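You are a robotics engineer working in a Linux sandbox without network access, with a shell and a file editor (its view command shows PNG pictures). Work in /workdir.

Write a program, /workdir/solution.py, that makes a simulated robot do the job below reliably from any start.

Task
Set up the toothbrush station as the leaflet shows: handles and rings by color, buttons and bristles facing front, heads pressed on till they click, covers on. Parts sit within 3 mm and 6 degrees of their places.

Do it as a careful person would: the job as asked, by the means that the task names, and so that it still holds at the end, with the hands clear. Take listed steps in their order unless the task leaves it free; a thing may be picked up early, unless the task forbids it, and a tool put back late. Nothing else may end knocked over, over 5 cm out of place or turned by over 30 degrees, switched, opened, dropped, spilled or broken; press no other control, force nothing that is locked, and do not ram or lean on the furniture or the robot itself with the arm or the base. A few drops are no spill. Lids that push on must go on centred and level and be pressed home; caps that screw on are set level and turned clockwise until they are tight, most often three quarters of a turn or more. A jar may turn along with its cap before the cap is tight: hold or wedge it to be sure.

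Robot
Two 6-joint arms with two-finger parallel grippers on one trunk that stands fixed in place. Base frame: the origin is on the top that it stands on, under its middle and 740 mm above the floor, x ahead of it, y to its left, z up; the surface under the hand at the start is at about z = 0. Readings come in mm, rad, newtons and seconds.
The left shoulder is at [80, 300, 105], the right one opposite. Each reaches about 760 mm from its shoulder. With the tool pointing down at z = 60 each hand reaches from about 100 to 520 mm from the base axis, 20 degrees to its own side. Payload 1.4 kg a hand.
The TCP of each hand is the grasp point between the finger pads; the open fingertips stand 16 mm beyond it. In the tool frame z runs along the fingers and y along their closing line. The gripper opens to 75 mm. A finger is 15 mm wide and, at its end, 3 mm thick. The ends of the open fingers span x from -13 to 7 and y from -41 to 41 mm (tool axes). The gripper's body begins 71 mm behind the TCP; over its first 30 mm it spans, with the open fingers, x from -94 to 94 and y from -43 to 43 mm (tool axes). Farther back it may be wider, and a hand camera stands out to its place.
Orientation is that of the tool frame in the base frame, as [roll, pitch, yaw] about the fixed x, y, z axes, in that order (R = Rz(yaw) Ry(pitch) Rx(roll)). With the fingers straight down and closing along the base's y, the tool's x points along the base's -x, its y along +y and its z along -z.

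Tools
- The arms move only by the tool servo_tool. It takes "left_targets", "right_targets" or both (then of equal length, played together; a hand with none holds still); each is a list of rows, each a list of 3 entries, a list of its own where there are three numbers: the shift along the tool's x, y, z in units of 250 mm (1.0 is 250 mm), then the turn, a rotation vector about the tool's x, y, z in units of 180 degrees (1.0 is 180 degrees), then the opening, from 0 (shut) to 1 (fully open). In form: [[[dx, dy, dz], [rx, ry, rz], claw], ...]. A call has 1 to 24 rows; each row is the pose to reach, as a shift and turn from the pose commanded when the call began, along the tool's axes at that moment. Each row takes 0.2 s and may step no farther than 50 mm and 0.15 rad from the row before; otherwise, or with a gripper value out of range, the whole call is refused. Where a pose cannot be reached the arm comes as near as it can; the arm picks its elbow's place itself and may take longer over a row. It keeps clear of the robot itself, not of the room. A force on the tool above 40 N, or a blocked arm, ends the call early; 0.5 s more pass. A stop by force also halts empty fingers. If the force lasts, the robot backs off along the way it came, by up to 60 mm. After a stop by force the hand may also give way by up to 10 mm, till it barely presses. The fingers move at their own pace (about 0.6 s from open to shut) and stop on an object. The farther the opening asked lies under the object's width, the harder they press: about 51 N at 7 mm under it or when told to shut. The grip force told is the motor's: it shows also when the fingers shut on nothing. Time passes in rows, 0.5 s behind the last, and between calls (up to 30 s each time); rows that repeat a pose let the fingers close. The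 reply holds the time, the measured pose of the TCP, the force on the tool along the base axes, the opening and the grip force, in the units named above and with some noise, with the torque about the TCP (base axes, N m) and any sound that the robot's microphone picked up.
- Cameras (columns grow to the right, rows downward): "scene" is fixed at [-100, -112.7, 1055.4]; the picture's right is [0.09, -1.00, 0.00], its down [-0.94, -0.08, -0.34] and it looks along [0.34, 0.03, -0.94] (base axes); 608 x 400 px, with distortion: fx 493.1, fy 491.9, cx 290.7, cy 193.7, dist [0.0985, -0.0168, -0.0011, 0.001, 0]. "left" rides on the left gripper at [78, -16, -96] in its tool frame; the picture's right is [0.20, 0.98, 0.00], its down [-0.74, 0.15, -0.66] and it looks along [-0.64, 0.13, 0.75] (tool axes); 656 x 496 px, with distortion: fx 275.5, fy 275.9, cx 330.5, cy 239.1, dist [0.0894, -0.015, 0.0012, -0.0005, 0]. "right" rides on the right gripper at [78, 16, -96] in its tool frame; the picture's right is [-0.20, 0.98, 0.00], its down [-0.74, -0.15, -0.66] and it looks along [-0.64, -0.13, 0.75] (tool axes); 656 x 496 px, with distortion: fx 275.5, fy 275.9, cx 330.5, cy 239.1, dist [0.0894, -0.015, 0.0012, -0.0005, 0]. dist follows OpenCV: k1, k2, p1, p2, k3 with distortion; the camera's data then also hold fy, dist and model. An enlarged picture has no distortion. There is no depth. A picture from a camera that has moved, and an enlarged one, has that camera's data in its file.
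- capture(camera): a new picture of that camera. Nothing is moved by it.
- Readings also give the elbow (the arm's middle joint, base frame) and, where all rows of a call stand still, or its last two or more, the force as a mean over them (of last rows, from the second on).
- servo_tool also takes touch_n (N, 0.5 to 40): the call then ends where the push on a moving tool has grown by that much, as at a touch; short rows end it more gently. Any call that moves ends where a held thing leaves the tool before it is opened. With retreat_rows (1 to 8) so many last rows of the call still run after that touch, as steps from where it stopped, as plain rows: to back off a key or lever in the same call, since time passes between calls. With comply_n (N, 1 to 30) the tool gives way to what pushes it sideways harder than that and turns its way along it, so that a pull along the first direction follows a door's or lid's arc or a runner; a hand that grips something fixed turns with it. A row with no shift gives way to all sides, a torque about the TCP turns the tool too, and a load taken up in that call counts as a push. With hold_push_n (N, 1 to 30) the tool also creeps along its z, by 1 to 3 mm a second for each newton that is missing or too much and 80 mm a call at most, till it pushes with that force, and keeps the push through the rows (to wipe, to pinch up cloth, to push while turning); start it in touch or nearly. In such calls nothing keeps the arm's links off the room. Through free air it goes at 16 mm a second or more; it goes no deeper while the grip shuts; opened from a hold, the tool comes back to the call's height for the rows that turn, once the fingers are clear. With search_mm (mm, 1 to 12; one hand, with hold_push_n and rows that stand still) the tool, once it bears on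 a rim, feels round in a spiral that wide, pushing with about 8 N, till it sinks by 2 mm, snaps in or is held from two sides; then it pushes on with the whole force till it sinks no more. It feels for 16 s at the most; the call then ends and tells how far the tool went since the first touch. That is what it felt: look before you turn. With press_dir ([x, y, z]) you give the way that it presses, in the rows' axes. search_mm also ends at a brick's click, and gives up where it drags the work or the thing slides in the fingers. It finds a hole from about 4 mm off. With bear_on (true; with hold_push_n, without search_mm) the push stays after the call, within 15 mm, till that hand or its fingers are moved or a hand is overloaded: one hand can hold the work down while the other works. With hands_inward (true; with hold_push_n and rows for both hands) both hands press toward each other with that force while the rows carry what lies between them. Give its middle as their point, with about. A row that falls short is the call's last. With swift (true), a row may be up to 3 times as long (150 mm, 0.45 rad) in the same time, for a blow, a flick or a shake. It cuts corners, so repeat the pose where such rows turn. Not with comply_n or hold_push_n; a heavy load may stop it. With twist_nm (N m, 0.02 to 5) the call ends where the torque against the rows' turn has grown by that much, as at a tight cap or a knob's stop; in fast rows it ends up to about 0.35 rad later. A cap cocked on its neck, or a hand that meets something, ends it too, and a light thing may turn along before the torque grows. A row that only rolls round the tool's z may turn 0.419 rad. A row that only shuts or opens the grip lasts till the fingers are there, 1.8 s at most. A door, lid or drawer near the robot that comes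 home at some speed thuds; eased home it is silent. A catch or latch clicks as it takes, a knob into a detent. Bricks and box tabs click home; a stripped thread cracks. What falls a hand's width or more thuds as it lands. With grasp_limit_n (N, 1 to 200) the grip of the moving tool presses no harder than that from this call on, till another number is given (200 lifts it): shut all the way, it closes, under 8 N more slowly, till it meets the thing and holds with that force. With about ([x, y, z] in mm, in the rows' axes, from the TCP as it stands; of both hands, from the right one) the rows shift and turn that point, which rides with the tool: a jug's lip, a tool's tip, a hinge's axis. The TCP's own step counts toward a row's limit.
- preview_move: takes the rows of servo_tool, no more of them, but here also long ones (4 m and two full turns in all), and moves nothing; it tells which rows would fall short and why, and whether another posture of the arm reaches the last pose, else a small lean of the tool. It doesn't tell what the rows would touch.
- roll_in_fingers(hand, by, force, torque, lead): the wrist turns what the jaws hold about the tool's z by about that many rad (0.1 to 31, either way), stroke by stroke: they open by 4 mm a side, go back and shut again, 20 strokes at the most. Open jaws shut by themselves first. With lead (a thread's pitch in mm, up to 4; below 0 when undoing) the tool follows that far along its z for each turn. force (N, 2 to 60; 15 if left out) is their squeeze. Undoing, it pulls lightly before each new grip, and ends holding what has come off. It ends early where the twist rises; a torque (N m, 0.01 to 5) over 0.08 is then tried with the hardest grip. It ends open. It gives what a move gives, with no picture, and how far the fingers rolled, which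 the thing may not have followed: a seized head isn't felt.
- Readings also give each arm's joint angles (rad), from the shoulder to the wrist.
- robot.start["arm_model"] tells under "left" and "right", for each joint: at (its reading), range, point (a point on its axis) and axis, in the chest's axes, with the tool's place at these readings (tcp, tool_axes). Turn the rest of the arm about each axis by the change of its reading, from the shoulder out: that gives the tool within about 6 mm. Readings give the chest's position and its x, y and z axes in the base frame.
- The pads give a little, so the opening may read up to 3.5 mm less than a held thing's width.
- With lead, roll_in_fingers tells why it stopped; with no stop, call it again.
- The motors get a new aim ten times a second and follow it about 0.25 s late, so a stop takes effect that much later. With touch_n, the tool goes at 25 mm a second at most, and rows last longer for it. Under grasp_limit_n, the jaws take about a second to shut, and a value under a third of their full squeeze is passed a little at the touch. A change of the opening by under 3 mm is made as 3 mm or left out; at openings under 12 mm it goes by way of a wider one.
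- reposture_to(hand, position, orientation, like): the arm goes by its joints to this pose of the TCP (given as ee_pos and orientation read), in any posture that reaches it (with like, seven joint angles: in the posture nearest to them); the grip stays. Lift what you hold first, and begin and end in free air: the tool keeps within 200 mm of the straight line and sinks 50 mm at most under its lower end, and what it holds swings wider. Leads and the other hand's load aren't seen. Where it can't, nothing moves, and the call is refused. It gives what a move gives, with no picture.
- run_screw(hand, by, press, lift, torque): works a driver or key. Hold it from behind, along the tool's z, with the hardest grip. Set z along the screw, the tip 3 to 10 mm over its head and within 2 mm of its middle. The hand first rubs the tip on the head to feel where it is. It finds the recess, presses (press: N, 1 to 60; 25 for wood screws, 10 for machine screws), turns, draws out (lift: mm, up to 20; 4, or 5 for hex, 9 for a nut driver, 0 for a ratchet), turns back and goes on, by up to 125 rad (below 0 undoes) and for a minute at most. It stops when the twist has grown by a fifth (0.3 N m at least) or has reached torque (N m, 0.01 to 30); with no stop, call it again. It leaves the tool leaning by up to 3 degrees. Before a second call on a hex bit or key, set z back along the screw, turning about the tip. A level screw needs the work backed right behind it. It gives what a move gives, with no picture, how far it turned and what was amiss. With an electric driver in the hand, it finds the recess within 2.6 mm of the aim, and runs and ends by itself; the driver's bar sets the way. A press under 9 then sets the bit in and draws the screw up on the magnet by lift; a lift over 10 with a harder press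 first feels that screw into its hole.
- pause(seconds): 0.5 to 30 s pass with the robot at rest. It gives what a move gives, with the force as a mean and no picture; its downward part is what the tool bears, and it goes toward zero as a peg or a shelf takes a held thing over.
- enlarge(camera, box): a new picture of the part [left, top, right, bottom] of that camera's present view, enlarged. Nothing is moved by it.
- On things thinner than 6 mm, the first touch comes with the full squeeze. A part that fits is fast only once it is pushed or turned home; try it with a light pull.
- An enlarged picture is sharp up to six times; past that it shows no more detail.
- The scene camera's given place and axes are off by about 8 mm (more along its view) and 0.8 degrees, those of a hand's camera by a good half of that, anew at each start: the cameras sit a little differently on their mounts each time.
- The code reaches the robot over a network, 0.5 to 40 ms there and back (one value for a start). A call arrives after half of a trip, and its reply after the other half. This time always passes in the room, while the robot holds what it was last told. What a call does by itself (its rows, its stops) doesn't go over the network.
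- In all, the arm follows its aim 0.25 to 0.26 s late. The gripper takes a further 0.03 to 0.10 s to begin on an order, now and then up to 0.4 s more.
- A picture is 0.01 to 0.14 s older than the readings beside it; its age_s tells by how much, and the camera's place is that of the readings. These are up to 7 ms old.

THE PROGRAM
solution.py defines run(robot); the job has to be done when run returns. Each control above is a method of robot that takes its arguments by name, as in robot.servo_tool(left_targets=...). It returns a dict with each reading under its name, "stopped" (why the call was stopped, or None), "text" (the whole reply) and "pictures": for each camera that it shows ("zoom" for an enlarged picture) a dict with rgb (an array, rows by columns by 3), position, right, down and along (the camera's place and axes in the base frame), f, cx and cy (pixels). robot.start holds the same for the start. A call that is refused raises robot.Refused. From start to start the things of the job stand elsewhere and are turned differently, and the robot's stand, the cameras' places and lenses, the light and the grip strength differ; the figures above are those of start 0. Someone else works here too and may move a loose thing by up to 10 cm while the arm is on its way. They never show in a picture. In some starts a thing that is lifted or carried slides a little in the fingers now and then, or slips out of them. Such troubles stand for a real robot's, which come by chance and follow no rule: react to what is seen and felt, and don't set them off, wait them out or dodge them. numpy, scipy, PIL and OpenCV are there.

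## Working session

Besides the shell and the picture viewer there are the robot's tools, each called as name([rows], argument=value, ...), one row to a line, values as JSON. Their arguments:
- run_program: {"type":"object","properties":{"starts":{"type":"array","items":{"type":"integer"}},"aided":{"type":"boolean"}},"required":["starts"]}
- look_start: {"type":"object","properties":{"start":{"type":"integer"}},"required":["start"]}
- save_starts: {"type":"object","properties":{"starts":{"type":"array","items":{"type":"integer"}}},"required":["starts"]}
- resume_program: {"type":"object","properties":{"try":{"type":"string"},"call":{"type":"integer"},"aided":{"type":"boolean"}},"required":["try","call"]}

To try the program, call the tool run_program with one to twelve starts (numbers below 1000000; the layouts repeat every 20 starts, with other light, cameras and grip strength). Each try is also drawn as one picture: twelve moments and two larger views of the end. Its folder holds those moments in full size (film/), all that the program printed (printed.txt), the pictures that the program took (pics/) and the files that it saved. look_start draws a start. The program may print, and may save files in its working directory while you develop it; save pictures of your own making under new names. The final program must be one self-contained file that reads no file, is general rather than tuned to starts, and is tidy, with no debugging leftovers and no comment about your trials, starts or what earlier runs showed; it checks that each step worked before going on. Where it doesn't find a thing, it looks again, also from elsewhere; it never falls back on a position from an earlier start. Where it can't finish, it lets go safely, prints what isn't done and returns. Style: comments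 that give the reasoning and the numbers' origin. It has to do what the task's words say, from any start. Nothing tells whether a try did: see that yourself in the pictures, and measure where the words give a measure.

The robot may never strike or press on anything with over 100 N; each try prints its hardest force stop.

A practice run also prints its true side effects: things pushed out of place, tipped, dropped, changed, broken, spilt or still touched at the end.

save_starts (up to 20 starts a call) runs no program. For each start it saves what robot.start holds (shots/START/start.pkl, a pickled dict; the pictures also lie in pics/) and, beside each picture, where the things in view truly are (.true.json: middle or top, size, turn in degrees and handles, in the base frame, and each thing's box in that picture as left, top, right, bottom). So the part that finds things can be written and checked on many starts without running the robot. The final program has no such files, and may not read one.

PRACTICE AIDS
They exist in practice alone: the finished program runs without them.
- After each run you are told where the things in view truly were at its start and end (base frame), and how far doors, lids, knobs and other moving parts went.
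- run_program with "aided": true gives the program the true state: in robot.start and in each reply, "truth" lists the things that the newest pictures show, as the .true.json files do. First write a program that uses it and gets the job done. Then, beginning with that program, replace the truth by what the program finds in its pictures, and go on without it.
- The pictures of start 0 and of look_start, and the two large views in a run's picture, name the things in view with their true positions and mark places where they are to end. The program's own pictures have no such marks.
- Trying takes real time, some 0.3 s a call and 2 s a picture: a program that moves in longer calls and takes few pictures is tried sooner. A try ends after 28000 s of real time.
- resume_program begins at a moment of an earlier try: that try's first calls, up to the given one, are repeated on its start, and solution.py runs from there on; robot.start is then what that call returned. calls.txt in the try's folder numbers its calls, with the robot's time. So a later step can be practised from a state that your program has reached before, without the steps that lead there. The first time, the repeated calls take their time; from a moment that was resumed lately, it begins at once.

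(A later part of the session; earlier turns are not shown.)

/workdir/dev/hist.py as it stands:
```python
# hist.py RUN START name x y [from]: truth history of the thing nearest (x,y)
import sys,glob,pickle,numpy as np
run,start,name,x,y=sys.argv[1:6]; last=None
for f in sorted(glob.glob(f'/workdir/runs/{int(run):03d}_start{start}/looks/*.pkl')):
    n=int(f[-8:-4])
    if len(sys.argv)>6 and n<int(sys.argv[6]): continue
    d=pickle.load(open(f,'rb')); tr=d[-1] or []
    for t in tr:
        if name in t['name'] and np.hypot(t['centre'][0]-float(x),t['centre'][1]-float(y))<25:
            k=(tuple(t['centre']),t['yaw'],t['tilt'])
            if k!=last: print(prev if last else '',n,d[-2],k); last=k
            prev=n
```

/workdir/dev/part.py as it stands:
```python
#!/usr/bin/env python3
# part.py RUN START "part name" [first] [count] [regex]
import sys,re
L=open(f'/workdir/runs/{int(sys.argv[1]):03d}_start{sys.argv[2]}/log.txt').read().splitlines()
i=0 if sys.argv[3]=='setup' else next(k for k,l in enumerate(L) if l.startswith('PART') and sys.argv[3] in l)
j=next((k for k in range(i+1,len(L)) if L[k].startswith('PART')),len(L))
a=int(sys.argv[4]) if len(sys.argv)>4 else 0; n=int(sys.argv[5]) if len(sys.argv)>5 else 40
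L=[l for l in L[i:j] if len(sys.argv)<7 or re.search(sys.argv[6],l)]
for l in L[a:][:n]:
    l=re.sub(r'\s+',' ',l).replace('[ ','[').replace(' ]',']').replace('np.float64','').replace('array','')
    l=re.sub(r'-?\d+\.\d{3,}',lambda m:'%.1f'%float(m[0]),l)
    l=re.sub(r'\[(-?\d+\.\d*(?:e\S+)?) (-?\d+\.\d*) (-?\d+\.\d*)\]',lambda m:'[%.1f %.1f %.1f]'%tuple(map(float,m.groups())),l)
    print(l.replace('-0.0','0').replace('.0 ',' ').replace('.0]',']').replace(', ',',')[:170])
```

```bash
cd /workdir; cat src/c_tparts.py src/c_shapes.py
```

```text
# ----------------------------------------------------------------------------------------------
# The parts: how each kind is recognised, gripped and fitted
# ----------------------------------------------------------------------------------------------
Grip = collections.namedtuple("Grip", "cost pose width")  # the hand's pose is given in the part's frame
Blob = collections.namedtuple("Blob", "diameter heights hole ahead capped", defaults=(0.0, 0.0, False))


def facing_front(corners):
    """Turns corners that were made along z so that they stand out of a part's front."""
    return corners[:, [0, 2, 1]] * [1, -1, 1]


class Part(Thing):
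    period = 15  # the yaw after which it looks the same; round parts are tried in steps this wide
    blob = None  # the round patch of paint by which it is first picked out
    tips = None  # how far the fingertips stay short of its axis, and above its foot
    widths = None  # its width between the fingers, for each direction from which they may come
    tilt = 30  # the hand's tilt that suits it best
    squeeze = 200  # N: no limit
    entries = None  # the heights over its seat at which it has to find its way onto or into something
    slack = 0.5  # mm that it may be off centre at the last entry: half of its play there
    near = 0.0  # mm by which it is aimed toward the arm's shoulder
    lever = 29.0  # mm that a turn of 1 rad about its axis counts for in a fine move
    pushes = (5,)  # N: the forces with which it is seated, one after the other
    snaps = False
    level = 4.5  # degrees that it may lean on its place
    spare = 8.0  # mm by which the fingers open to let it go
    mark = None  # the paint of the small pieces that tell its front
    plain = 1.0  # the share of its outline that can be expected to show in its paint

    def __init__(self, name, paint, pieces, carrier, seat):
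        """seat is its place in the frame of the thing that is to carry it."""
        super().__init__(pieces, None)
        self.name, self.paint, self.carrier, self.seat = name, paint, carrier, seat
        self.seated, self.lost = False, True
        self.least_width = min(self.widths.values())

    @property
    def place(self):
        return self.carrier.pose @ self.seat

    @property
    def round(self):
        return self.period < 90

    def alike(self, where):
        """The poses that can't be told from this one."""
        return [where @ upright((0, 0, 0), yaw) for yaw in range(0, 360, self.period)]

    def grips(self):
        return self.grips_at((0, 0), self.widths)

    def grips_at(self, centre, widths, cost=0.0, least_tilt=-26, higher=0.0):
        grips = []
        for (turn, width), tilt in itertools.product(widths.items(), range(least_tilt, 47, 4)):
            # Leaning back, as near the arm's own foot, the far corner of the 12 mm wide tips is the lowest.
            short, height = self.tips + max(-np.sin(np.radians(tilt)), 0) * np.array([10, 12])
            tips = hand_pose([*centre, height + higher] - short * heading(90 + turn), 90 + turn, tilt)
            grips.append(Grip(cost + abs(tilt - self.tilt) / 30 + abs(turn) / 90, tips @ pose(-FINGERTIP), width))
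        return grips

    def view(self, height):
        """Points, in the frame of its place, round what has to be seen when its foot is so high."""
        return cube(height * UP, np.array([self.blob.diameter / 2 + 9] * 2 + [22]))

    def guesses(self, picture, around, reach):
        """For each patch of its paint in a picture, the poses that it may have there."""
        diameter, heights, hole, ahead, capped = self.blob
        turns = sorted(range(30 - self.period // 2, self.period // 2 + 1, 30), key=abs)[:7] if not self.round else [0]
        spots = picture.spots(self.paint, diameter, np.add(heights, TRAY_FLOOR), around, reach, hole, capped)
        for _, place in spots[:12]:
            toward = np.degrees(np.arctan2(*(place - picture.eye)[1::-1])) - 90
            yield [upright(place + TRAY_FLOOR * UP, toward + turn) @ pose(-ahead * FRONT) for turn in turns]

    def lift(self, grip):
        """The rise that takes the fingertips 10 mm over its top, and a held part over the collars."""
        return max(45.0, self.height + 10 - carry(grip.pose, FINGERTIP)[2])


class Handle(Part):
    period, blob, tips, entries, slack = 360, Blob(25.9, (20, 112)), (-2, 63), (24,), 0.9
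    widths, mark = dict.fromkeys((0, -20, 20, -45, 45, -135, 135, 180), 25.9), "button"

    def __init__(self, colour, station):
        pieces = [Piece(lathe((0, 23), (1.7, 25.9), (103, 25.9), (112.7, 21.3)), colour),
                  Piece(facing_front(lathe((12.2, 10.4), (13.8, 10.4), at=(0, 83), count=24)), "button"),
                  Piece(lathe((112.7, 9.1), (121.8, 9.1), count=24), "white"),  # neck
                  Piece(lathe((121.8, 5.7), (138.3, 5.7), (140, 2), count=24), "white")]  # shaft
        super().__init__(colour + " handle", colour, pieces, station, pose(SOCKETS[colour] - 24 * UP))


class Ring(Part):
    """It passes the shaft's tip, then the neck, and rests on the handle's shoulder."""
    blob, tips, widths = Blob(21.5, (0, 8.9), 10.4), (3, 1.2), {0: 21.5}
    entries, slack = (27.3, 9.1), 0.4

    def __init__(self, handle):
        pieces = [Piece(lathe((0, 19.5), (1, 21.5), (8.15, 21.5), (8.9, 20)), handle.paint),
                  Piece(circle(5.2, 8.9), handle.paint, UP, hole=True)]
        super().__init__(handle.paint + " ring", handle.paint, pieces, handle, pose(112.7 * UP))


class Head(Part):
    """The fingers take its flat plate, and their tips bear on its cone when it is pressed."""
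    period, blob, tips, tilt, mark = 360, Blob(10, (46, 64), ahead=6), (0, 25), 34, "tuft"
    widths, entries, pushes, snaps = {0: 11.4, 180: 11.4}, (18.2,), (8, 14, 19, 24, 29, 34), True

    def __init__(self, handle):
        plate = np.vstack([slab((11.4, 4.4), (45.2, 64.9), 1.4, (0, 0.5)),
                           slab((8.5, 1.5), (43.8, 66.3), 0.1, (0, 0.5))])
        pieces = [Piece(lathe((0, 14.1), (18.3, 14.1), (31.2, 7.2), count=24), "white"),
                  Piece(lathe((31.2, 7.2), (43.8, 6.2), count=24), "white"), Piece(plate, "white")]
        # 6 rows of 3 tufts, blue and white in turn.
        for row, column in itertools.product(range(6), (-1, 0, 1)):
            tuft = lathe((1.7, 2.95), (10.8, 2.95), at=(3.22 * column, 62.9 - 3.25 * row), count=12)
            pieces.append(Piece(facing_front(tuft), "tuft" if (row + column) % 2 else None))
        super().__init__("head of the %s brush" % handle.paint, "sky", pieces, handle, pose(121.8 * UP))


class Cover(Part):
    period, blob, tips, tilt = 180, Blob(24, (0, 30)), (2, 10), 34
    widths, entries, pushes = {0: 20, 90: 23}, (26.5,), (6,)

    def __init__(self, head):
        body = Piece(np.vstack([slab((20.15, 23), (0, 27.5), 4.7), slab((18.6, 21.5), (29.3,), 4),
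                                slab((15.1, 18), (30.1,), 2.6)]), "dull sky")
        super().__init__(head.name.replace("head", "cover"), "sky", [body], head, pose([0, -3.5, 39.8]))

    def grips(self):
        """Taken higher up, the fingers clear the tray's rim and the camera the table at a greater tilt."""
        return super().grips() + self.grips_at((0, 0), self.widths, 0.3, 30, higher=8)


class Insert(Part):
    """Its sides can't be gripped so near the brushes: the fingers go into two pockets and take the
    wall between them."""
    period, blob, tips, tilt = 360, Blob(58.7, (0, 16)), (2.7, 7), 34
    widths, entries, slack, lever = {0: 21.6, 180: 21.6}, (5,), 0.6, 100.0
    pushes = (6, 11)  # it may sit tight in its fence
    level = 1.3  # caught on the 5 mm high fence, it leans by 1.6 degrees or more
    POCKETS = {"tumbler": (-55.9, 49.3), "toothpaste": (5.3, 29.4), "floss": (59.6, 39.6)}  # x, diameter

    def __init__(self, station):
        pieces = [Piece(np.vstack([slab((173.4, 57.5), (0,), 4.1), slab((174.6, 58.7), (0.8, 16), 4.7)]), "teal")]
        pieces += [Piece(circle(width / 2, 16, (x, 0)), "teal", UP, hole=True) for x, width in self.POCKETS.values()]
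        super().__init__("drip insert", "teal", pieces, station, pose([0, -29.6, 12]))

    def grips(self):
        """Either wall, at a tilt at which the wedge-shaped fingers fit the pockets; its sides will do to move it."""
        return (self.grips_at((-20.6, 0), self.widths, least_tilt=14)
                + self.grips_at((29.7, 0), dict.fromkeys(self.widths, 19.9), 0.6, least_tilt=14)
                + self.grips_at((0, 0), dict.fromkeys((90, -90), 58.7), 1.2))

    def view(self, height):
        """Its whole length, with the fence and the bar."""
        return cube(np.array([0, 28, 11 + height]), np.array([110, 60, 14]))

    def guesses(self, picture, around, reach):
        for place, axis, length, width in picture.patches(self.paint, TRAY_FLOOR + 12, around, reach + 90):
            if 150 < length < 210 and 45 < width < 90:
                yield [upright(place + TRAY_FLOOR * UP, axis + turn) for turn in (0, 180)]


class Sundry(Part):
    """What stands in the insert. These are hollow or soft, and get a light grip."""
    entries, slack, squeeze, tilt, spare = (11.5,), 0.6, 14, 34, 6.0
    near = 0.5  # on a pocket's rim the soft arm skids away from its shoulder, so a near miss mends itself

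    def __init__(self, name, paint, pieces, insert):
        super().__init__(name, paint, pieces, insert, pose([Insert.POCKETS[name][0], 0, 4.5]))


class Tumbler(Sundry):
    blob, tips, widths = Blob(47, (0, 72)), (0, 42), {0: 47.8}
    plain = 0.8  # its glossy flanks mirror the table

    def __init__(self, insert):
        pieces = [Piece(lathe((0, 44.2), (1.3, 46.5), (71.4, 48.1), (72.1, 46.6)), "purple"),
                  Piece(circle(20.6, 72.1), "purple", UP, hole=True)]
        super().__init__("tumbler", "purple", pieces, insert)


class Paste(Sundry):
    """It stands on its cap, and flattens from there to its crimp."""
    period, blob, tips, widths = 180, Blob(27.9, (0, 20.5), capped=True), (0, 58), {0: 38.5}

    def __init__(self, insert):
        def section(height):
            share = (height - 20.5) / 65.5
            return circle(0.5, height) * [27.2 + 11.5 * share, 27.2 - 20.5 * share, 1]

        pieces = [Piece(lathe((0, 25), (1, 27.9), (20.5, 27.9)), "red")]
        pieces += [Piece(np.vstack([section(low), section(high)]), paint)
                   for low, high, paint in ((20.5, 42, "white"), (42, 52.9, "red"), (52.9, 86, "white"))]
        super().__init__("toothpaste", "red", pieces, insert)


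class Floss(Sundry):
    blob, tips, widths, tilt = Blob(37.8, (0, 25.7), capped=True), (4, 24), {0: 38}, 38

    def __init__(self, insert):
        lid = lathe((25.7, 37), (26.2, 38), (31.7, 38), (33.3, 36.6), (34, 34.8))
        super().__init__("floss", "yellow", [Piece(lathe((0, 37), (0.8, 37.8), (25.7, 37.7)), "yellow"),
                                             Piece(lid, "white")], insert)


# ----------------------------------------------------------------------------------------------
# The things, as measured in enlarged pictures. Each has its origin under its middle, z up, and
# its front toward -y.
# ----------------------------------------------------------------------------------------------
COLOURS = ["blue", "pink", "green", "orange"]  # the leaflet's order, left to right from the front
BAR_TOP = 36.0
SOCKETS = {colour: np.array([(i - 1.5) * 64, 38.0, BAR_TOP]) for i, colour in enumerate(COLOURS)}
FRONT = np.array([0.0, -1.0, 0.0])
STATION = [Piece(circle(radius, BAR_TOP, SOCKETS[colour]), colour + " print", UP, hole)
           for colour in COLOURS for radius, hole in ((19.9, False), (14.5, True))]
STATION += [Piece(slab((260, 56), (0, BAR_TOP - 0.5), at=(0, 38))), Piece(slab((270, 140), (0, 12)))]
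STATION += [Piece(slab(size, (12, 17), at=at)) for size, at in  # the fence round the insert's place
            (((184, 3.5), (0, 2.7)), ((184, 3.5), (0, -61.9)), ((3.5, 68), (-90.3, -29.6)), ((3.5, 68), (90.3, -29.6)))]


def finger_section(z, far, thick, side):
    return [[x, side * y, z] for x in (far, 7.0) for y in (0.0, thick)]


# A finger in the tool's frame, shut: a slim tip whose outline is traced, and the wedge behind it.
FINGERS = {side: [Piece(finger_section(16, -5, 2.6, side) + finger_section(-10, -24, 7.0, side), "black"),
                  Piece(finger_section(-10, -24, 7.0, side) + finger_section(-66, -88, 28, side))]
           for side in (-1, 1)}


def fingers_at(tool, opening):
    return [Thing(FINGERS[side], tool @ pose([0, side * opening / 2, 0])) for side in (-1, 1)]


# The rest of the hand: the fingers' rail, the motor, and the camera on its stalk.
PALM = [Piece(slab((112, 104), (-112, -68), at=(-44, 0))), Piece(lathe((-200, 76), (-112, 76), at=(-44, 0), count=12)),
        Piece(slab((70, 50), (-135, -105), at=(40, 0)))]
CAMERAS = {side: Piece(slab((36, 36), (-18, 18)) @ rot([0, 0.7, 0]) + [94, y, -106])
           for side, y in (("left", -19), ("right", 19))}
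FINGERTIP = np.array([7.0, 0.0, 16.0])  # the corner that is lowest when the hand leans forward
ROW_MIDDLE = np.array([0.0, 38.0, BAR_TOP])

# The brush tray, with its origin in the middle of the row of handles.
TRAY_FLOOR = 4.0
COLLARS = [np.array([x, 0.0, TRAY_FLOOR]) for x in (-90, -30, 30, 90)]
TRAY = [Piece(lathe((0, 35), (24, 35), at=collar, count=12)) for collar in COLLARS]
TRAY += [Piece(lathe((0, 6), (17, 6), at=(collar[0], -64), count=6)) for collar in COLLARS]  # the heads' pegs
TRAY += [Piece(slab(size, (0, 16), at=at)) for size, at in (((250, 5), (0, 35)), ((250, 5), (0, -211)),
                                                            ((5, 250), (-123, -88)), ((5, 250), (123, -88)))]


def zone(xs, ys, height, lean=0.0):
    """A block to keep out of, whose near face may lean away by lean mm for each mm of height."""
    return Thing([Piece([[x + lean * z, y, z] for x in xs for y in ys for z in (0, height)])], np.eye(4))
```

```bash
cd /workdir; tail -22 runs/037_start85/log.txt | cut -c1-220; python3 dev/hist.py 37 74 "blue" 320 -55 | head -40
```

```text
  sight right [0] [312.11 -90.75   0.  ] [-0.   -0.17  0.03 -0.39  0.04 -0.02]
  sight right [0, 0] [307.82 -83.95   0.  ] [-0.    0.03 -0.02 -0.39 -1.17 -1.98]
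  sight right [0, 0, 0] [308.07 -83.42   0.  ] [ 0.    0.17 -0.17 -0.39 -1.11 -2.01]
  sight right [0, 0, 0, 0] [306.98 -83.15   0.  ] [ 0.    0.02 -0.01 -0.36 -1.25 -2.6 ]
  sight right [0, 0, 0, 0, 0] [306.73 -83.11   0.  ] [ 0.    0.04 -0.04 -0.34 -1.26 -2.63]
  sight left [0, 0, 0, 0, 0, 5] [294.24 -88.98   0.  ] [ 0.    0.49  0.92  3.37  0.92 -0.33]
  sight left [0, 0, 0, 0, 0, 5, 5] [292.89 -87.74   0.  ] [ 0.    0.56  0.58  3.94  0.66 -0.05]
  sight left [0, 0, 0, 0, 0, 5, 5, 5] [289.64 -86.75   0.  ] [ 0.    0.28  0.99  4.1   0.33 -0.73]
  sight right [0, 0, 0, 0, 0, 0, 0, 0, 0] [301.87 -78.19   0.  ] [ 1.19 -0.06  0.03 -0.32 -1.25 -2.9 ]
  round 0 of 0 [0. 0. 0.] [0. 0. 0.] [] 0 25
  scan blue handle [382. 222.] 0.89 (array([385.76, 224.34,   2.32]), -88) 26
  scan pink handle [378. 340.] 0.84 (array([382.78, 344.05,   3.79]), -87) 27
  scan green handle [384. 164.] 0.89 (array([388.28, 164.39,   1.76]), -89) 28
  scan orange handle [382. 282.] 0.79 (array([384.36, 283.93,   3.16]), -88) 29
station [301.87 -78.19   0.  ] 104.85585715248472 goal [215.    37.72   0.  ]
gripped 55.8 [302.01 -78.02   0.73] [301.87 -78.19   0.  ] 22
  drag [-3.41  5.53 -1.13] [ 1.09  0.38 -0.95] [8.9 1.4 0.9] 55.9
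  drag [-2.33  1.57 -1.46] [1.41 0.78 2.37] [8.  2.1 2.8] 55.9
  drag [ 7.5  -2.35 -0.78] [-1.   -1.25  8.6 ] [-1.4  4.3  2.1] 56.4
  drag [ 2.96 -1.44  0.29] [-1.73 -1.5   2.68] [-1.8  5.4  2. ] 57.4
  drag [-0.13  4.91  0.42] [-0.35 -1.8  -0.39] [-1.5  4.6  1.5] 58.0
END 47 98.0
 180 left ((315.0, -56.0, 126.0), -178.0, 0)
180 181 left ((315.0, -57.0, 126.0), -178.0, 0)
181 182 left ((315.0, -57.0, 127.0), -178.0, 1)
183 188 left ((320.0, -56.0, 109.0), -178.0, 1)
189 193 left ((319.0, -57.0, 110.0), -177.0, 0)
194 196 left ((320.0, -57.0, 110.0), -178.0, 0)
197 202 left ((320.0, -57.0, 83.0), -178.0, 0)
203 207 left ((320.0, -56.0, 82.0), -178.0, 0)
341 341 left ((320.0, -59.0, 173.0), -139.0, 1)
341 342 left ((320.0, -56.0, 82.0), -178.0, 0)
342 342 left ((320.0, -59.0, 173.0), -139.0, 1)
342 343 left ((320.0, -56.0, 82.0), -178.0, 0)
343 343 left ((320.0, -59.0, 173.0), -139.0, 1)
343 344 right ((320.0, -56.0, 82.0), -178.0, 0)
344 344 right ((320.0, -59.0, 173.0), -139.0, 1)
344 349 left ((320.0, -57.0, 82.0), -178.0, 0)
349 349 left ((321.0, -57.0, 156.0), -139.0, 5)
349 350 right ((320.0, -57.0, 82.0), -178.0, 0)
350 350 right ((321.0, -57.0, 156.0), -139.0, 5)
350 356 left ((320.0, -57.0, 82.0), -178.0, 0)
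356 356 left ((320.0, -56.0, 139.0), -139.0, 4)
356 357 right ((320.0, -57.0, 82.0), -178.0, 0)
357 357 right ((320.0, -56.0, 139.0), -139.0, 4)
357 359 left ((320.0, -57.0, 82.0), -178.0, 0)
359 359 left ((320.0, -56.0, 136.0), -139.0, 4)
359 360 right ((320.0, -57.0, 82.0), -178.0, 0)
360 360 right ((320.0, -56.0, 136.0), -139.0, 4)
360 364 left ((320.0, -57.0, 82.0), -178.0, 0)
364 364 left ((320.0, -56.0, 144.0), -139.0, 3)
364 365 right ((320.0, -57.0, 82.0), -178.0, 0)
365 365 right ((320.0, -56.0, 144.0), -139.0, 3)
365 369 left ((320.0, -57.0, 82.0), -178.0, 0)
369 369 left ((320.0, -56.0, 139.0), -139.0, 4)
369 370 right ((320.0, -57.0, 82.0), -178.0, 0)
370 370 right ((320.0, -56.0, 139.0), -139.0, 4)
370 372 left ((321.0, -59.0, 82.0), -178.0, 2)
372 372 left ((324.0, -61.0, 138.0), -139.0, 2)
372 373 right ((321.0, -59.0, 82.0), -178.0, 2)
373 373 right ((324.0, -61.0, 138.0), -139.0, 2)
373 378 left ((321.0, -58.0, 82.0), -178.0, 1)Traceback (most recent call last):
  File "/workdir/dev/hist.py", line 11, in <module>
    if k!=last: print(prev if last else '',n,d[-2],k); last=k
                ~~~~~^^^^^^^^^^^^^^^^^^^^^^^^^^^^^^^^
BrokenPipeError: [Errno 32] Broken pipe
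```

```bash
cd /workdir; python3 dev/part.py 37 74 "drip insert" 0 400 | cut -c1-210 | head -110
```

```text
PART drip insert
 restage right drip insert 6 ((90.0),(34.0)) [501 42.7 0] -90.0
 round 4 of 4 [-0.1 0.1 2.5] [0.3 0.5 -0.1] [] 2.3 1214
 examine drip insert [215.5 -438.5 5.1] -90.5 1 moved [0.3 0.1 0] [-0.5 -0.1 -0.4] 0.97 False 1215
 examine drip insert [214.3 -437.8 5] -90.3 1.3 moved [-1.2 0.7 -0.1] [-0.2 0.4 0.2] 0.96 False 1218
 gripped 18.7 [-0.1 -0.1 -0.7] ((-0.3),(34.0)) 37.9
 examine drip insert [213 -436 44.3] -90.2 1.3 moved [-0.8 0 0.3] [0.1 0.5 0.2] 0.96 False 1222
 round 0 of 0 [0 0 0] [0 0 0] [] 0 1225
 examine drip insert [495.4 40.8 47.4] -89.7 0.5 moved [-0.1 0.1 0.2] [0.3 0 0.1] 0.96 False 1226
 plan 3.28 ((90.0),(38.0)) ((-89.3),(38.0))
 round 1 of 1 [0.1 -10.1 1.1] [0.1 0.2 0] [] 0.8 1236
 examine drip insert [503.1 44.5 0] -90 0.3 moved [0.1 0 0.1] [0 -0.2 0] 0.96 False 1237
 examine drip insert [502 44.8 -0.5] -90.1 0.2 moved [-1 0.2 -0.6] [-0.1 0.5 -0.1] 0.95 False 1242
 gripped 20.5 [-0.8 0 -2] ((-0.3),(38.4)) 39.6
 examine drip insert [497.5 47.6 36.1] -90 2 moved [-0.5 0.5 0.6] [0.3 0.6 0.1] 0.79 True 1246
 post ((1.72),([167.67,-154.08,86.52]),((20.4),(56.0)))
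 round 5 of 9 [-2.5 -1 1.5] [-1.2 -1.1 0.5] [] 0 1249
 watch [1.9 -0.6 -0.2] 0.98 1250
 round 1 of 6 [-0.1 0.5 -0.1] [0.5 0.2 -0.1] [] 0 1252
 round 1 of 6 [0.4 -5.3 0.1] [0.4 0.7 0.6] [] 0 1252
 round 1 of 6 [0 0.4 -0.1] [0.5 0.2 -0.1] [] 0 1252
 round 2 of 6 [0.9 1.8 -1.5] [-0.4 0.1 -0.8] [] 0 1252
 round 0 of 6 [-10.9 5.5 -1] [-0.3 -0.8 -0.2] [] 0 1252
 round 2 of 6 [0.2 0.7 -8.3] [0.2 0.3 -0.3] [] 0 1252
 round 1 of 6 [-1.2 0.8 -8.7] [0.8 1.3 0] [] 0 1252
 examine drip insert [212.8 2.9 32.7] -179.7 0.9 moved [0 -0.3 0] [-0.2 0.2 -0.2] 0.86 False 1253
 measure [1.4 -1.1 21.3] [-0.8 -0.6 -0.6] moved [-0.1 0.1 0.2] [1.4 -1.3 0.6] [-0.2 -0.3 -0.9] [[0.85,0.68],[nan,0.98]] 1254
 measure [-0.5 -1.2 8.1] [-0.3 0.1 -0.2] moved [0 0 -0.1] [0.2 0.9 -0.9] [-0.2 -0.3 -0.5] [[0.76,0.53],[0.92,0.98]] 1260
 measure [-1.2 -3.2 8.3] [0 0.2 -0.2] moved [0 0 0] [0.8 3.2 -0.6] [-0.2 -0.3 -0.4] [[0.8,0.91],[0.91,0.99]] 1260
 measure [0.5 0 8.2] [0.8 -0.6 -0.3] moved [0 0 0] [-0.2 0 0.2] [0 -0.1 -0.4] [[0.87,0.8],[0.82,0.98]] 1265
 measure [-1 -0.2 11.1] [1.2 -0.3 0.1] moved [0 0 -0.1] [0.2 0.7 -0.6] [0 -0.1 -0.4] [[0.84,0.81],[0.72,0.98]] 1270
 measure [-0.3 -0.8 9.1] [1.1 -0.5 0.1] moved [0 0 0] [-0.2 0 0.4] [0 0 -0.2] [[0.88,0.8],[0.84,0.98]] 1275
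 measure [0.1 -0.1 7.6] [1.1 -0.8 -0.1] moved [0 0 0] [0.1 -0.2 0.2] [0 -0.1 -0.2] [[0.86,0.86],[0.85,0.97]] 1280
 thread 5 0 0 [3.5 4.4] [-0.3 0.3 0.9]
 measure [-2 2.8 4.5] [1.4 -0.7 -0.1] moved [0.2 0.1 -0.1] [-0.2 -0.2 0.2] [0 0 -0.1] [[0.81,0.82],[0.83,0.98]] 1283
 measure [0 -0.7 9] [1.3 -0.7 -0.1] moved [-0.1 0 -0.1] [0.3 0.5 -0.5] [-0.1 -0.1 -0.2] [[0.89,0.84],[0.76,0.98]] 1288
 measure [-0.1 0.1 7.4] [1.3 -0.8 -0.1] moved [0 0 0.1] [-0.1 0 0] [-0.1 -0.1 -0.1] [[0.87,0.91],[0.85,0.98]] 1293
 thread 5 0 0 [3.7 4.2] [-1.2 0.9 -0.6]
 measure [-2.2 3.1 4.3] [1.6 -0.7 -0.1] moved [0.1 0 0] [-0.2 -0.3 0.2] [0 0 -0.1] [[0.8,0.85],[0.83,0.99]] 1296
 measure [1.1 -1.8 8.5] [1.2 -0.9 -0.2] moved [0 0 -0.1] [0.2 0.2 0.1] [0 -0.1 -0.2] [[0.9,0.87],[0.76,0.98]] 1301
 measure [0.2 -0.8 7.9] [1.4 -0.9 -0.2] moved [0 0 0] [0 0 -0.2] [0 0 -0.1] [[0.87,0.85],[0.79,0.98]] 1306
 thread 5 0.6 0 [4. 4.2] [-0.3 1.2 0.5]
 measure [-2.1 3.1 4.3] [1.7 -0.7 -0.1] moved [0.1 0 0] [-0.4 -0.1 0.2] [0 0 0] [[0.81,0.87],[0.87,0.99]] 1309
 measure [0.5 -0.7 6.3] [1.3 -1 -0.2] moved [0 0 0] [0.2 0.1 -0.3] [-0.1 0 -0.1] [[0.83,0.88],[0.84,0.98]] 1314
 measure [-0.4 0.7 7.2] [1.7 -1.1 0.1] moved [0 0 0] [0 0.3 -0.1] [0 -0.1 0] [[0.85,0.87],[0.73,0.98]] 1319
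 thread 5 -0.6 0 [4.1 4.5] [0.9 -0.8 0.6]
 measure [-2.3 3.6 4.6] [1.9 -0.9 0.1] moved [0 0 -0.1] [-0.1 -0.2 0.1] [0 0 0] [[0.8,0.86],[0.78,0.98]] 1322
 measure [0.1 0.2 9.6] [1 0.9 0.2] moved [0 0 0] [0 -0.1 -0.2] [0 0 0] [[0.87,0.92],[0.79,0.98]] 1327
 measure [1.2 0 7.3] [0.6 0.6 0] moved [0 0 -0.1] [0.3 0.1 -0.1] [0 0 -0.1] [[0.81,0.94],[0.78,0.98]] 1332
 measure [1.2 0 8.4] [0.7 0.7 0.1] moved [0 0 -0.1] [-0.2 0.1 -0.2] [0 0 0] [[0.85,0.91],[0.85,0.98]] 1337
 measure [1.1 -0.2 7.6] [0.5 0.8 -0.1] moved [0 0 0] [0 -0.1 0.3] [0 0 0] [[0.82,0.91],[0.81,0.99]] 1342
 measure [1 0 7.9] [0.7 0.8 -0.1] moved [0 0 -0.1] [0 0 -0.3] [0 0 0] [[0.83,0.91],[0.82,0.98]] 1347
 thread 5 0 0.7 [2.3 3.7] [0.4 -0.2 0.5]
 measure [0.6 2.7 4.1] [0.7 0.3 0.1] moved [0 0 0.1] [-0.2 -0.4 0.4] [0 0 0.1] [[0.81,0.94],[0.79,0.98]] 1350
 measure [-1.6 0.8 8.8] [0.4 1.2 0.3] moved [0 0 -0.1] [0 0.1 -0.6] [0 0.1 0] [[0.87,0.84],[0.87,0.98]] 1355
 measure [-0.8 -0.3 9.4] [0.3 1.2 0.1] moved [0 0 0] [-0.2 0.1 0] [0 0.1 0.1] [[0.87,0.89],[0.82,0.98]] 1360
 thread 5 0 -0.7 [3. 3.9] [0.4 -0.5 0.8]
 measure [-0.3 3.2 4.3] [0.4 0.5 -0.2] moved [0 0 0.1] [-0.3 -0.3 0.5] [0 0.1 0.1] [[0.79,0.89],[0.85,0.99]] 1363
 measure [0.6 -1.6 9.2] [0 0.9 0.1] moved [0 0 0] [-0.1 0.1 0.1] [0 0.1 0.1] [[0.85,0.89],[0.82,0.98]] 1368
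 thread 5 1.5 0 [2.4 3.6] [0 -0.1 0.8]
 measure [1.1 2.5 3.8] [0.3 0.1 -0.2] moved [0.1 0 0] [-0.1 -0.3 0.2] [0 0.1 0] [[0.81,0.91],[0.87,0.98]] 1371
 measure [-0.6 1.4 6.5] [0.2 0.8 0.1] moved [-0.1 0 -0.1] [0.5 0.2 -0.8] [-0.1 0 0.1] [[0.75,0.92],[0.81,0.99]] 1376
 thread 5 -1.3 0 [4.8 3.8] [-0.1 0.2 0.5]
 measure [-0.9 5.2 4.2] [0.7 0.6 -0.1] moved [0 0 0] [0.1 -0.5 0.5] [0 0 0.1] [[0.79,0.95],[0.85,0.98]] 1379
 round 6 of 10 [-2.7 -1.6 -1.6] [-1.2 -1.2 0.5] [] 0.8 1382
 watch [1.8 -0.5 -0.1] 0.99 1383
 round 2 of 6 [-0.1 -0.2 -0.5] [0.5 0.2 -0.2] [] 0 1385
 round 1 of 6 [0 -3.9 -1.6] [0.5 0.8 0.4] [] 0 1385
 round 3 of 6 [-0.1 -0.2 -0.4] [0.5 0.2 -0.2] [] 0 1385
 examine drip insert [213.8 -0.8 34.6] -179.9 0.3 moved [-0.1 -0.1 0] [-0.1 0 -0.1] 0.86 False 1386
 measure [1 -0.4 23.2] [0 -0.3 -0.6] moved [-0.1 0 0.1] [0.9 1.7 0.7] [-0.2 0 0.1] [[0.86,0.69],[nan,0.98]] 1387
 measure [-1.1 -0.3 7] [-0.2 0.3 0.2] moved [0 0.1 -0.1] [0.6 0.1 -0.5] [0 0 0.1] [[0.82,0.91],[0.94,0.98]] 1393
 measure [-0.6 -0.7 7] [-0.1 0.2 0.1] moved [0.1 0 -0.1] [0 0.4 -0.3] [0 0.1 0.1] [[0.82,0.8],[0.92,0.98]] 1398
 measure [0 0.1 9.5] [0.3 0.3 0] moved [0 0 0] [-0.3 -0.2 0.8] [0 0.1 0.1] [[0.92,0.8],[0.95,0.98]] 1403
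 thread 5 0 0 [3.8 3.9] [0.8 0.4 -0.1]
 measure [-1.7 3.3 3.7] [0.6 0.1 0.1] moved [0.2 0 0] [0.1 0.1 0] [0 0 0] [[0.8,0.94],[0.93,0.98]] 1406
 measure [0.1 -0.8 6.2] [0 0 -0.1] moved [-0.1 0 -0.1] [0.5 0 -0.5] [-0.1 -0.1 0.1] [[0.82,0.91],[0.94,0.99]] 1411
 measure [-0.3 -0.6 8.2] [0.3 0.4 -0.2] moved [0 0 0] [0 0.2 0.1] [0 0 0.1] [[0.83,0.89],[0.88,0.98]] 1416
 measure [-0.1 -0.9 8] [0.4 0.2 0] moved [0 0 0] [-0.1 0.4 -0.1] [0 0.1 0.1] [[0.84,0.88],[0.96,0.98]] 1421
 measure [0.2 0.2 8.1] [0.7 0.1 -0.1] moved [0 0 0] [0 -0.1 0.4] [0 0 0.1] [[0.9,0.89],[0.87,0.98]] 1425
 thread 5 0 0 [3.4 3.7] [-1 0.7 0]
 measure [-1.5 2.9 3.6] [0.8 0.1 -0.2] moved [0.1 0 0] [-0.3 0 -0.1] [0.1 0 0] [[0.81,0.85],[0.86,0.98]] 1428
 measure [-0.3 0 10.4] [1 0.3 -0.2] moved [-0.1 0 -0.1] [0.4 0.3 -0.2] [-0.1 0 0] [[0.87,0.9],[0.83,0.98]] 1433
 measure [0.4 -0.8 7.5] [0.6 -0.1 0] moved [0.1 0 0.1] [0.1 0.1 0.3] [0 0 0.1] [[0.81,0.88],[0.92,0.98]] 1436
 thread 5 0.6 0 [3.3 3.5] [-1.4 1.4 -0.1]
 measure [-1.9 2.6 3.6] [0.9 0.1 0] moved [0 0 0] [-0.1 -0.1 0.1] [0 0.1 0.1] [[0.81,0.86],[0.87,0.98]] 1439
 measure [-0.5 0.2 7.6] [0.9 0.1 -0.1] moved [-0.1 0 0] [0.2 0.1 -0.3] [0 0 0.1] [[0.83,0.95],[0.81,0.98]] 1444
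 thread 5 -0.6 0 [3. 3.2] [-1.3 1.1 -0.1]
 measure [-1.9 2.3 3.5] [0.9 0.1 0] moved [0 0 0] [-0.1 -0.1 0.3] [0.1 0 0] [[0.8,0.83],[0.86,0.99]] 1447
 measure [0.8 0.3 7.9] [1 -0.3 0.1] moved [0 0 0] [-0.3 0.1 0.1] [0 0.1 0.1] [[0.88,0.89],[0.81,0.98]] 1452
 thread 5 0 0.7 [5. 3.8] [-0.6 0.2 -0.5]
 measure [-1.9 4.7 3.7] [1.4 -0.2 0.1] moved [0 0 0] [-0.3 -0.2 -0.1] [0 0 0] [[0.79,0.89],[0.92,0.98]] 1455
 measure [-0.7 -1.6 5.5] [0.4 0 0.1] moved [0 0 -0.1] [0.6 0.2 -0.4] [-0.1 0 0.1] [[0.8,0.85],[0.93,0.99]] 1460
 measure [-0.1 -0.3 9.2] [1.1 0.1 0] moved [-0.1 0 0] [-0.4 -0.1 0.1] [0 0.1 0] [[0.88,0.92],[0.85,0.98]] 1465
 thread 5 0 -0.7 [3.2 3.2] [0.3 0.4 1.3]
 measure [-1.9 2.6 3.5] [1 0.1 0] moved [0.1 0 0] [-0.2 -0.2 0.3] [0 0 0.1] [[0.8,0.87],[0.87,0.98]] 1468
 measure [0.5 -1.1 7.3] [0.8 -0.1 -0.1] moved [0 0 0] [0.1 0.1 -0.2] [0 0 0.1] [[0.81,0.91],[0.88,0.99]] 1473
 thread 5 1.5 0 [1.4 2.4] [-0.6 0.9 0.3]
 measure [1 -1.2 2.5] [0.2 -0.7 0] moved [-0.1 0 0] [-0.1 0.2 0.1] [0 0 0.1] [[0.79,0.86],[0.9,0.99]] 1476
 measure [-1.1 0.8 9.1] [1.4 0.3 -0.1] moved [0 0 -0.1] [0.2 0.3 -0.4] [0 0 0] [[0.88,0.88],[0.83,0.99]] 1481
 measure [-0.6 0.5 7.2] [1.1 -0.1 0.1] moved [0.1 0 0] [0.1 0 0] [0 0 0.1] [[0.81,0.95],[0.86,0.98]] 1486
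 measure [-0.8 0.7 9.2] [1.5 0.1 0.1] moved [0 0 -0.1] [-0.1 0.2 -0.1] [0 0 0] [[0.88,0.92],[0.78,0.99]] 1491
 measure [-0.7 0.8 7.1] [1.2 0 0.1] moved [0 0 0] [0.1 -0.4 0.1] [0 0 0.1] [[0.82,0.9],[0.84,0.99]] 1496
 thread 5 -1.3 0 [3.6 3.1] [-0.9 1.8 0.8]
 measure [-1.9 2.9 3.5] [1.2 -0.1 0.1] moved [0 0 0] [-0.2 0 0.5] [0.1 0.1 0] [[0.8,0.85],[0.85,0.99]] 1499
 round 7 of 10 [-3.2 0.9 0.4] [-0.6 -1.3 0.9] [] 0.8 1502
 watch [0.9 -0.8 0.5] 0.97 1503
 round 2 of 6 [0 0.2 -0.7] [0.5 0.2 -0.2] [] 0 1505
 round 1 of 6 [0.4 -4.9 -0.2] [0.5 0.5 0.6] [] 0 1505
 round 1 of 6 [0.2 0.1 -0.7] [0.5 0.2 -0.2] [] 0 1505
```

```bash
cd /workdir; cat dev/ow.py dev/show.py dev/harness.py; python3 dev/show.py 37 74 2 700 1292 1293; for s in 70 91; do python3 dev/part.py 37 $s "drip insert" 0 400 "post|thread|plan" | cut -c1-120 | head -20; done; for s in 46 55 58 59 76 88 93; do echo $s;  python3 dev/part.py 37 $s "drip insert" 0 400 "post|thread|plan" | cut -c1-120 | head -8; done
```

```text
# ow.py RUN START ckpt n.. : all known things of a checkpoint drawn on looks -> v/a.png
exec(open('/workdir/dev/env.py').read())
exec(open('/workdir/dev/shape.py').read().split('def ckpt')[0] if 0 else 'def ckpt(path): return restore(type("R",(),dict(start={},Refused=None))(),"/workdir/runs/"+path+".ckpt")')
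run,start,c=sys.argv[1:4]; b=ckpt(f'{int(run):03d}_start{start}/{c}')
ims=[]
for n in sys.argv[4:]:
    p=load(run,start,int(n)); ims.append(cv2.resize(draw(p,b.things),(656,496)))
cv2.imwrite('/workdir/v/a.png',np.hstack(ims))
#!/usr/bin/env python3
# show.py RUN START cols width n1 n2 ...   (upright)
exec(open('/workdir/dev/env.py').read())
from plot import *
run,start,cols,w=sys.argv[1:5]; w=int(w); ims=[]; al=looks(run,start); ns=[]
for a in sys.argv[5:]:
    lo,hi=(a.split('-')*2)[:2]; ns+=[n for n in al if int(lo)<=n<=int(hi)]
for n in ns:
    p=load(run,start,n); im=cv2.resize(overlay(p,[]),(w,w*496//656),interpolation=cv2.INTER_AREA)[::-1,::-1].copy(); cv2.putText(im,f'{n} {p.side[0]}',(5,20),0,.6,(0,255,255),2); ims.append(im)
grid(ims,int(cols)); print(ns)
# dev wrapper: counts calls, logs, checkpoints
import traceback
class Spy:
    def __init__(s,robot,n=0): s._r=robot; s.n=n; s.start=robot.start; s.Refused=robot.Refused; s.truth={}; s.cost={}; s.last=robot.start; s.note(robot.start)
    def note(s,r):
        s.last=r
        if 'truth' in r: s.seen=r['truth']
    def __getattr__(s,k):
        if k.startswith('_'): raise AttributeError(k)
        f=getattr(s._r,k)
        def g(**a):
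            s.n+=1; t=time.time(); r=f(**a); s.note(r)
            if k=='servo_tool' and 'out of reach' in r['text']: log('   TEXT',s.n,r['text'][:260].replace('\n',' '),np.round(r['left_joint angles' if 'left_targets' in a else 'right_joint angles'],2).tolist())
            c=s.cost.setdefault(k,[0,0]); c[0]+=1; c[1]+=time.time()-t; return r
        return g
def checkpoint(bench,name):
    spy=bench.left.robot
    for a in bench.arms: a.robot=None
    import pickle as P
    class Pk(P.Pickler):
        def persistent_id(s,o): return ('cls',o.__name__) if isinstance(o,type) and globals().get(o.__name__) is o else None
    with open(f'{name}.ckpt','wb') as f: Pk(f).dump((spy.n,bench))
    for a in bench.arms: a.robot=spy
    log('CHECKPOINT',name,'call',spy.n,'clock',spy.last.get('clock'),{k:(v[0],round(v[1])) for k,v in spy.cost.items()},'cpu',round(time.process_time()))
def restore(robot,path):
    import pickle as P
    class Up(P.Unpickler):
        def persistent_load(s,p): return globals()[p[1]]
    n,bench=Up(open(path,'rb')).load(); spy=Spy(robot,n)
    for a in bench.arms: a.robot=spy
    return bench
def guarded(f):
    def run(robot):
        try: f(robot)
        except Exception: log(traceback.format_exc()); print(traceback.format_exc()[-300:])
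    return run
_look=Arm.look
def _saving_look(self,*a,**k):
    p=_look(self,*a,**k); spy=self.robot
    if isinstance(spy,Spy):
        os.makedirs('looks',exist_ok=True); shot=next(iter(spy.last['pictures'].values())); p.n=spy.n
        d={k:v for k,v in shot.items() if k!='rgb'}; d['png']=cv2.imencode('.png',np.asarray(shot['rgb']))[1]
        pickle.dump((d,p.pose,self.tool,self.opening,self.white,self.side,spy.last.get('truth')),open(f'looks/{spy.n:04d}.pkl','wb'))
    return p
Arm.look=_saving_look
_send=Arm.send
def _logging_send(self,*a,**k):
    r=_send(self,*a,**k)
    if r and isinstance(self.robot,Spy): log('   STOP call',self.robot.n,self.side,r,self.tool[:3,3],self.force)
    return r
Arm.send=_logging_send
def rundir(run,start=''): return sorted(glob.glob(f'/workdir/runs/{int(run):03d}_start{start}' + ('*' if start=='' else '')))[-1]
def load(run,start,n):
    d,T,tool,opening,white,side,tr=pickle.load(open(f'{rundir(run,start)}/looks/{n:04d}.pkl','rb')); d['rgb']=cv2.imdecode(d['png'],1)
    p=Picture(d,T,fingers_at(tool,opening),white); p.tool=tool; p.white=white; p.side=side; p.truth=tr; p.n=n; return p
def looks(run,start): return [int(f[-8:-4]) for f in sorted(glob.glob(f'{rundir(run,start)}/looks/*.pkl'))]

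def report(bench,part):
    """truth of a part against its carrier (aided runs)"""
    seen=getattr(bench.left.robot,'seen',None)
    if seen:
        near=[t for t in seen if np.linalg.norm(np.array(t['centre'][:2])-part.pose[:2,3])<30 or 'station' in t['name']]
        log('  TRUTH',[(t['name'].split()[-1],*[round(v) for v in t['centre']],round(t['yaw']),t['tilt']) for t in near])
_rt=Arm.run_through
def _logging_rt(self,way,*a,**k):
    r=_rt(self,way,*a,**k)
    if r:
        for w in way: log('   WAY',np.round(w,2).tolist(),self.links(w)[0][:3,3])
        log('   AT',np.round(self.q,2).tolist())
    return r
Arm.run_through=_logging_rt
[1293]
 plan 3.52 ((90.0),(34.0)) ((-88.7),(34.0))
 post ((1.8),([113.36,-116.25,138.41]),((45.9),(56.0)))
 thread 5 0 0 [0.6 5.5] [-1.5 2.2 0.7]
 thread 5 0 0 [1.1 5.5] [-1.9 1.9 -0.9]
 thread 5 0.6 0 [4.6 4.6] [2.5 -0.5 2.4]
 thread 5 -0.6 0 [0.5 3.9] [-0.8 1.2 1.8]
 thread 5 0 0.7 [4. 4.4] [-0.4 1.5 -0.4]
 thread 5 0 -0.7 [1. 2.9] [-0.4 0.1 1.4]
 thread 5 1.5 0 [1.8 4.8] [-0.6 1.4 1.6]
 thread 5 -1.3 0 [0.8 3.9] [0.2 2 1.2]
 post ((1.7),([129.95,-164.64,89.18]),((20.7),(32.0)))
 thread 5 0 0 [0.6 0.1] [0.9 0.1 -1.1]
 plan 3.32 ((90.0),(34.0)) ((-89.4),(34.0))
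 post ((1.72),([161.63,-153.39,88.49]),((19.9),(56.0)))
 thread 5 0 0 [5.2 4.5] [0.1 -0.7 1.5]
 thread 5 0 0 [5.5 5.] [1.9 -0.7 0.6]
 thread 5 0.6 0 [4.6 4.7] [-0.2 1.1 1.6]
 thread 5 -0.6 0 [6.8 4.7] [-0.9 0.9 -0.3]
 thread 5 0 0.7 [1.3 5.1] [-0.3 0.1 2]
 thread 5 0 -0.7 [5.1 5.2] [0.4 0.2 0.6]
 thread 5 1.5 0 [1.2 0.6] [1.6 -0.9 1.5]
46
 plan 3.68 ((90.0),(34.0)) ((-91.0),(34.0))
 post ((1.72),([154.13,-88.02,60.56]),((18.7),(44.0)))
 thread 5 0 0 [0.7 0.1] [0.1 -0.8 0.1]
55
 plan 3.74 ((90.0),(34.0)) ((-91.0),(34.0))
 post ((1.7),([143.56,-159.5 ,91.62]),((18.6),(32.0)))
 thread 5 0 0 [1. 0.2] [0.5 -1.1 0]
58
 plan 3.54 ((90.0),(34.0)) ((-90.4),(34.0))
 post ((1.8),([115.82,-97.75,140.67]),((44.2),(56.0)))
 thread 5 0 0 [0.5 0.3] [-0.9 -0.8 0.1]
59
 plan 3.48 ((90.0),(34.0)) ((-91.3),(34.0))
 post ((1.72),([160.54,-149.13,90.13]),((18.6),(56.0)))
 thread 5 0 0 [0.8 1.6] [-0.4 1.4 0.4]
76
 plan 3.44 ((90.0),(34.0)) ((-92.3),(34.0))
 post ((1.72),([160.37,-144.37,58.63]),((17.4),(44.0)))
 thread 5 0 0 [1.1 0.8] [-0.2 -0.4 -0.3]
88
 plan 3.35 ((90.0),(38.0)) ((-89.4),(38.0))
 post ((1.75),([114.54,-95.82,143.07]),((45.3),(56.0)))
 thread 5 0 0 [0.3 1.4] [-2.1 0.4 0.9]
93
 plan 3.38 ((90.0),(34.0)) ((-88.0),(34.0))
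 plan 3.35 ((90.0),(34.0)) ((-88.0),(34.0))
 post ((1.7),([128.91,-63.83,94.85]),((21.7),(32.0)))
 thread 5 0 0 [0.9 -0.2] [0.8 0.9 -0.8]
```

```bash
cd /workdir; python3 dev/show.py 37 74 2 800 1293-1294; ls runs/037_start74/looks | sed -n '/129[0-9]/p'
```

```text
[1293, 1294]
1293.pkl
1294.pkl
1296.pkl
1297.pkl
```

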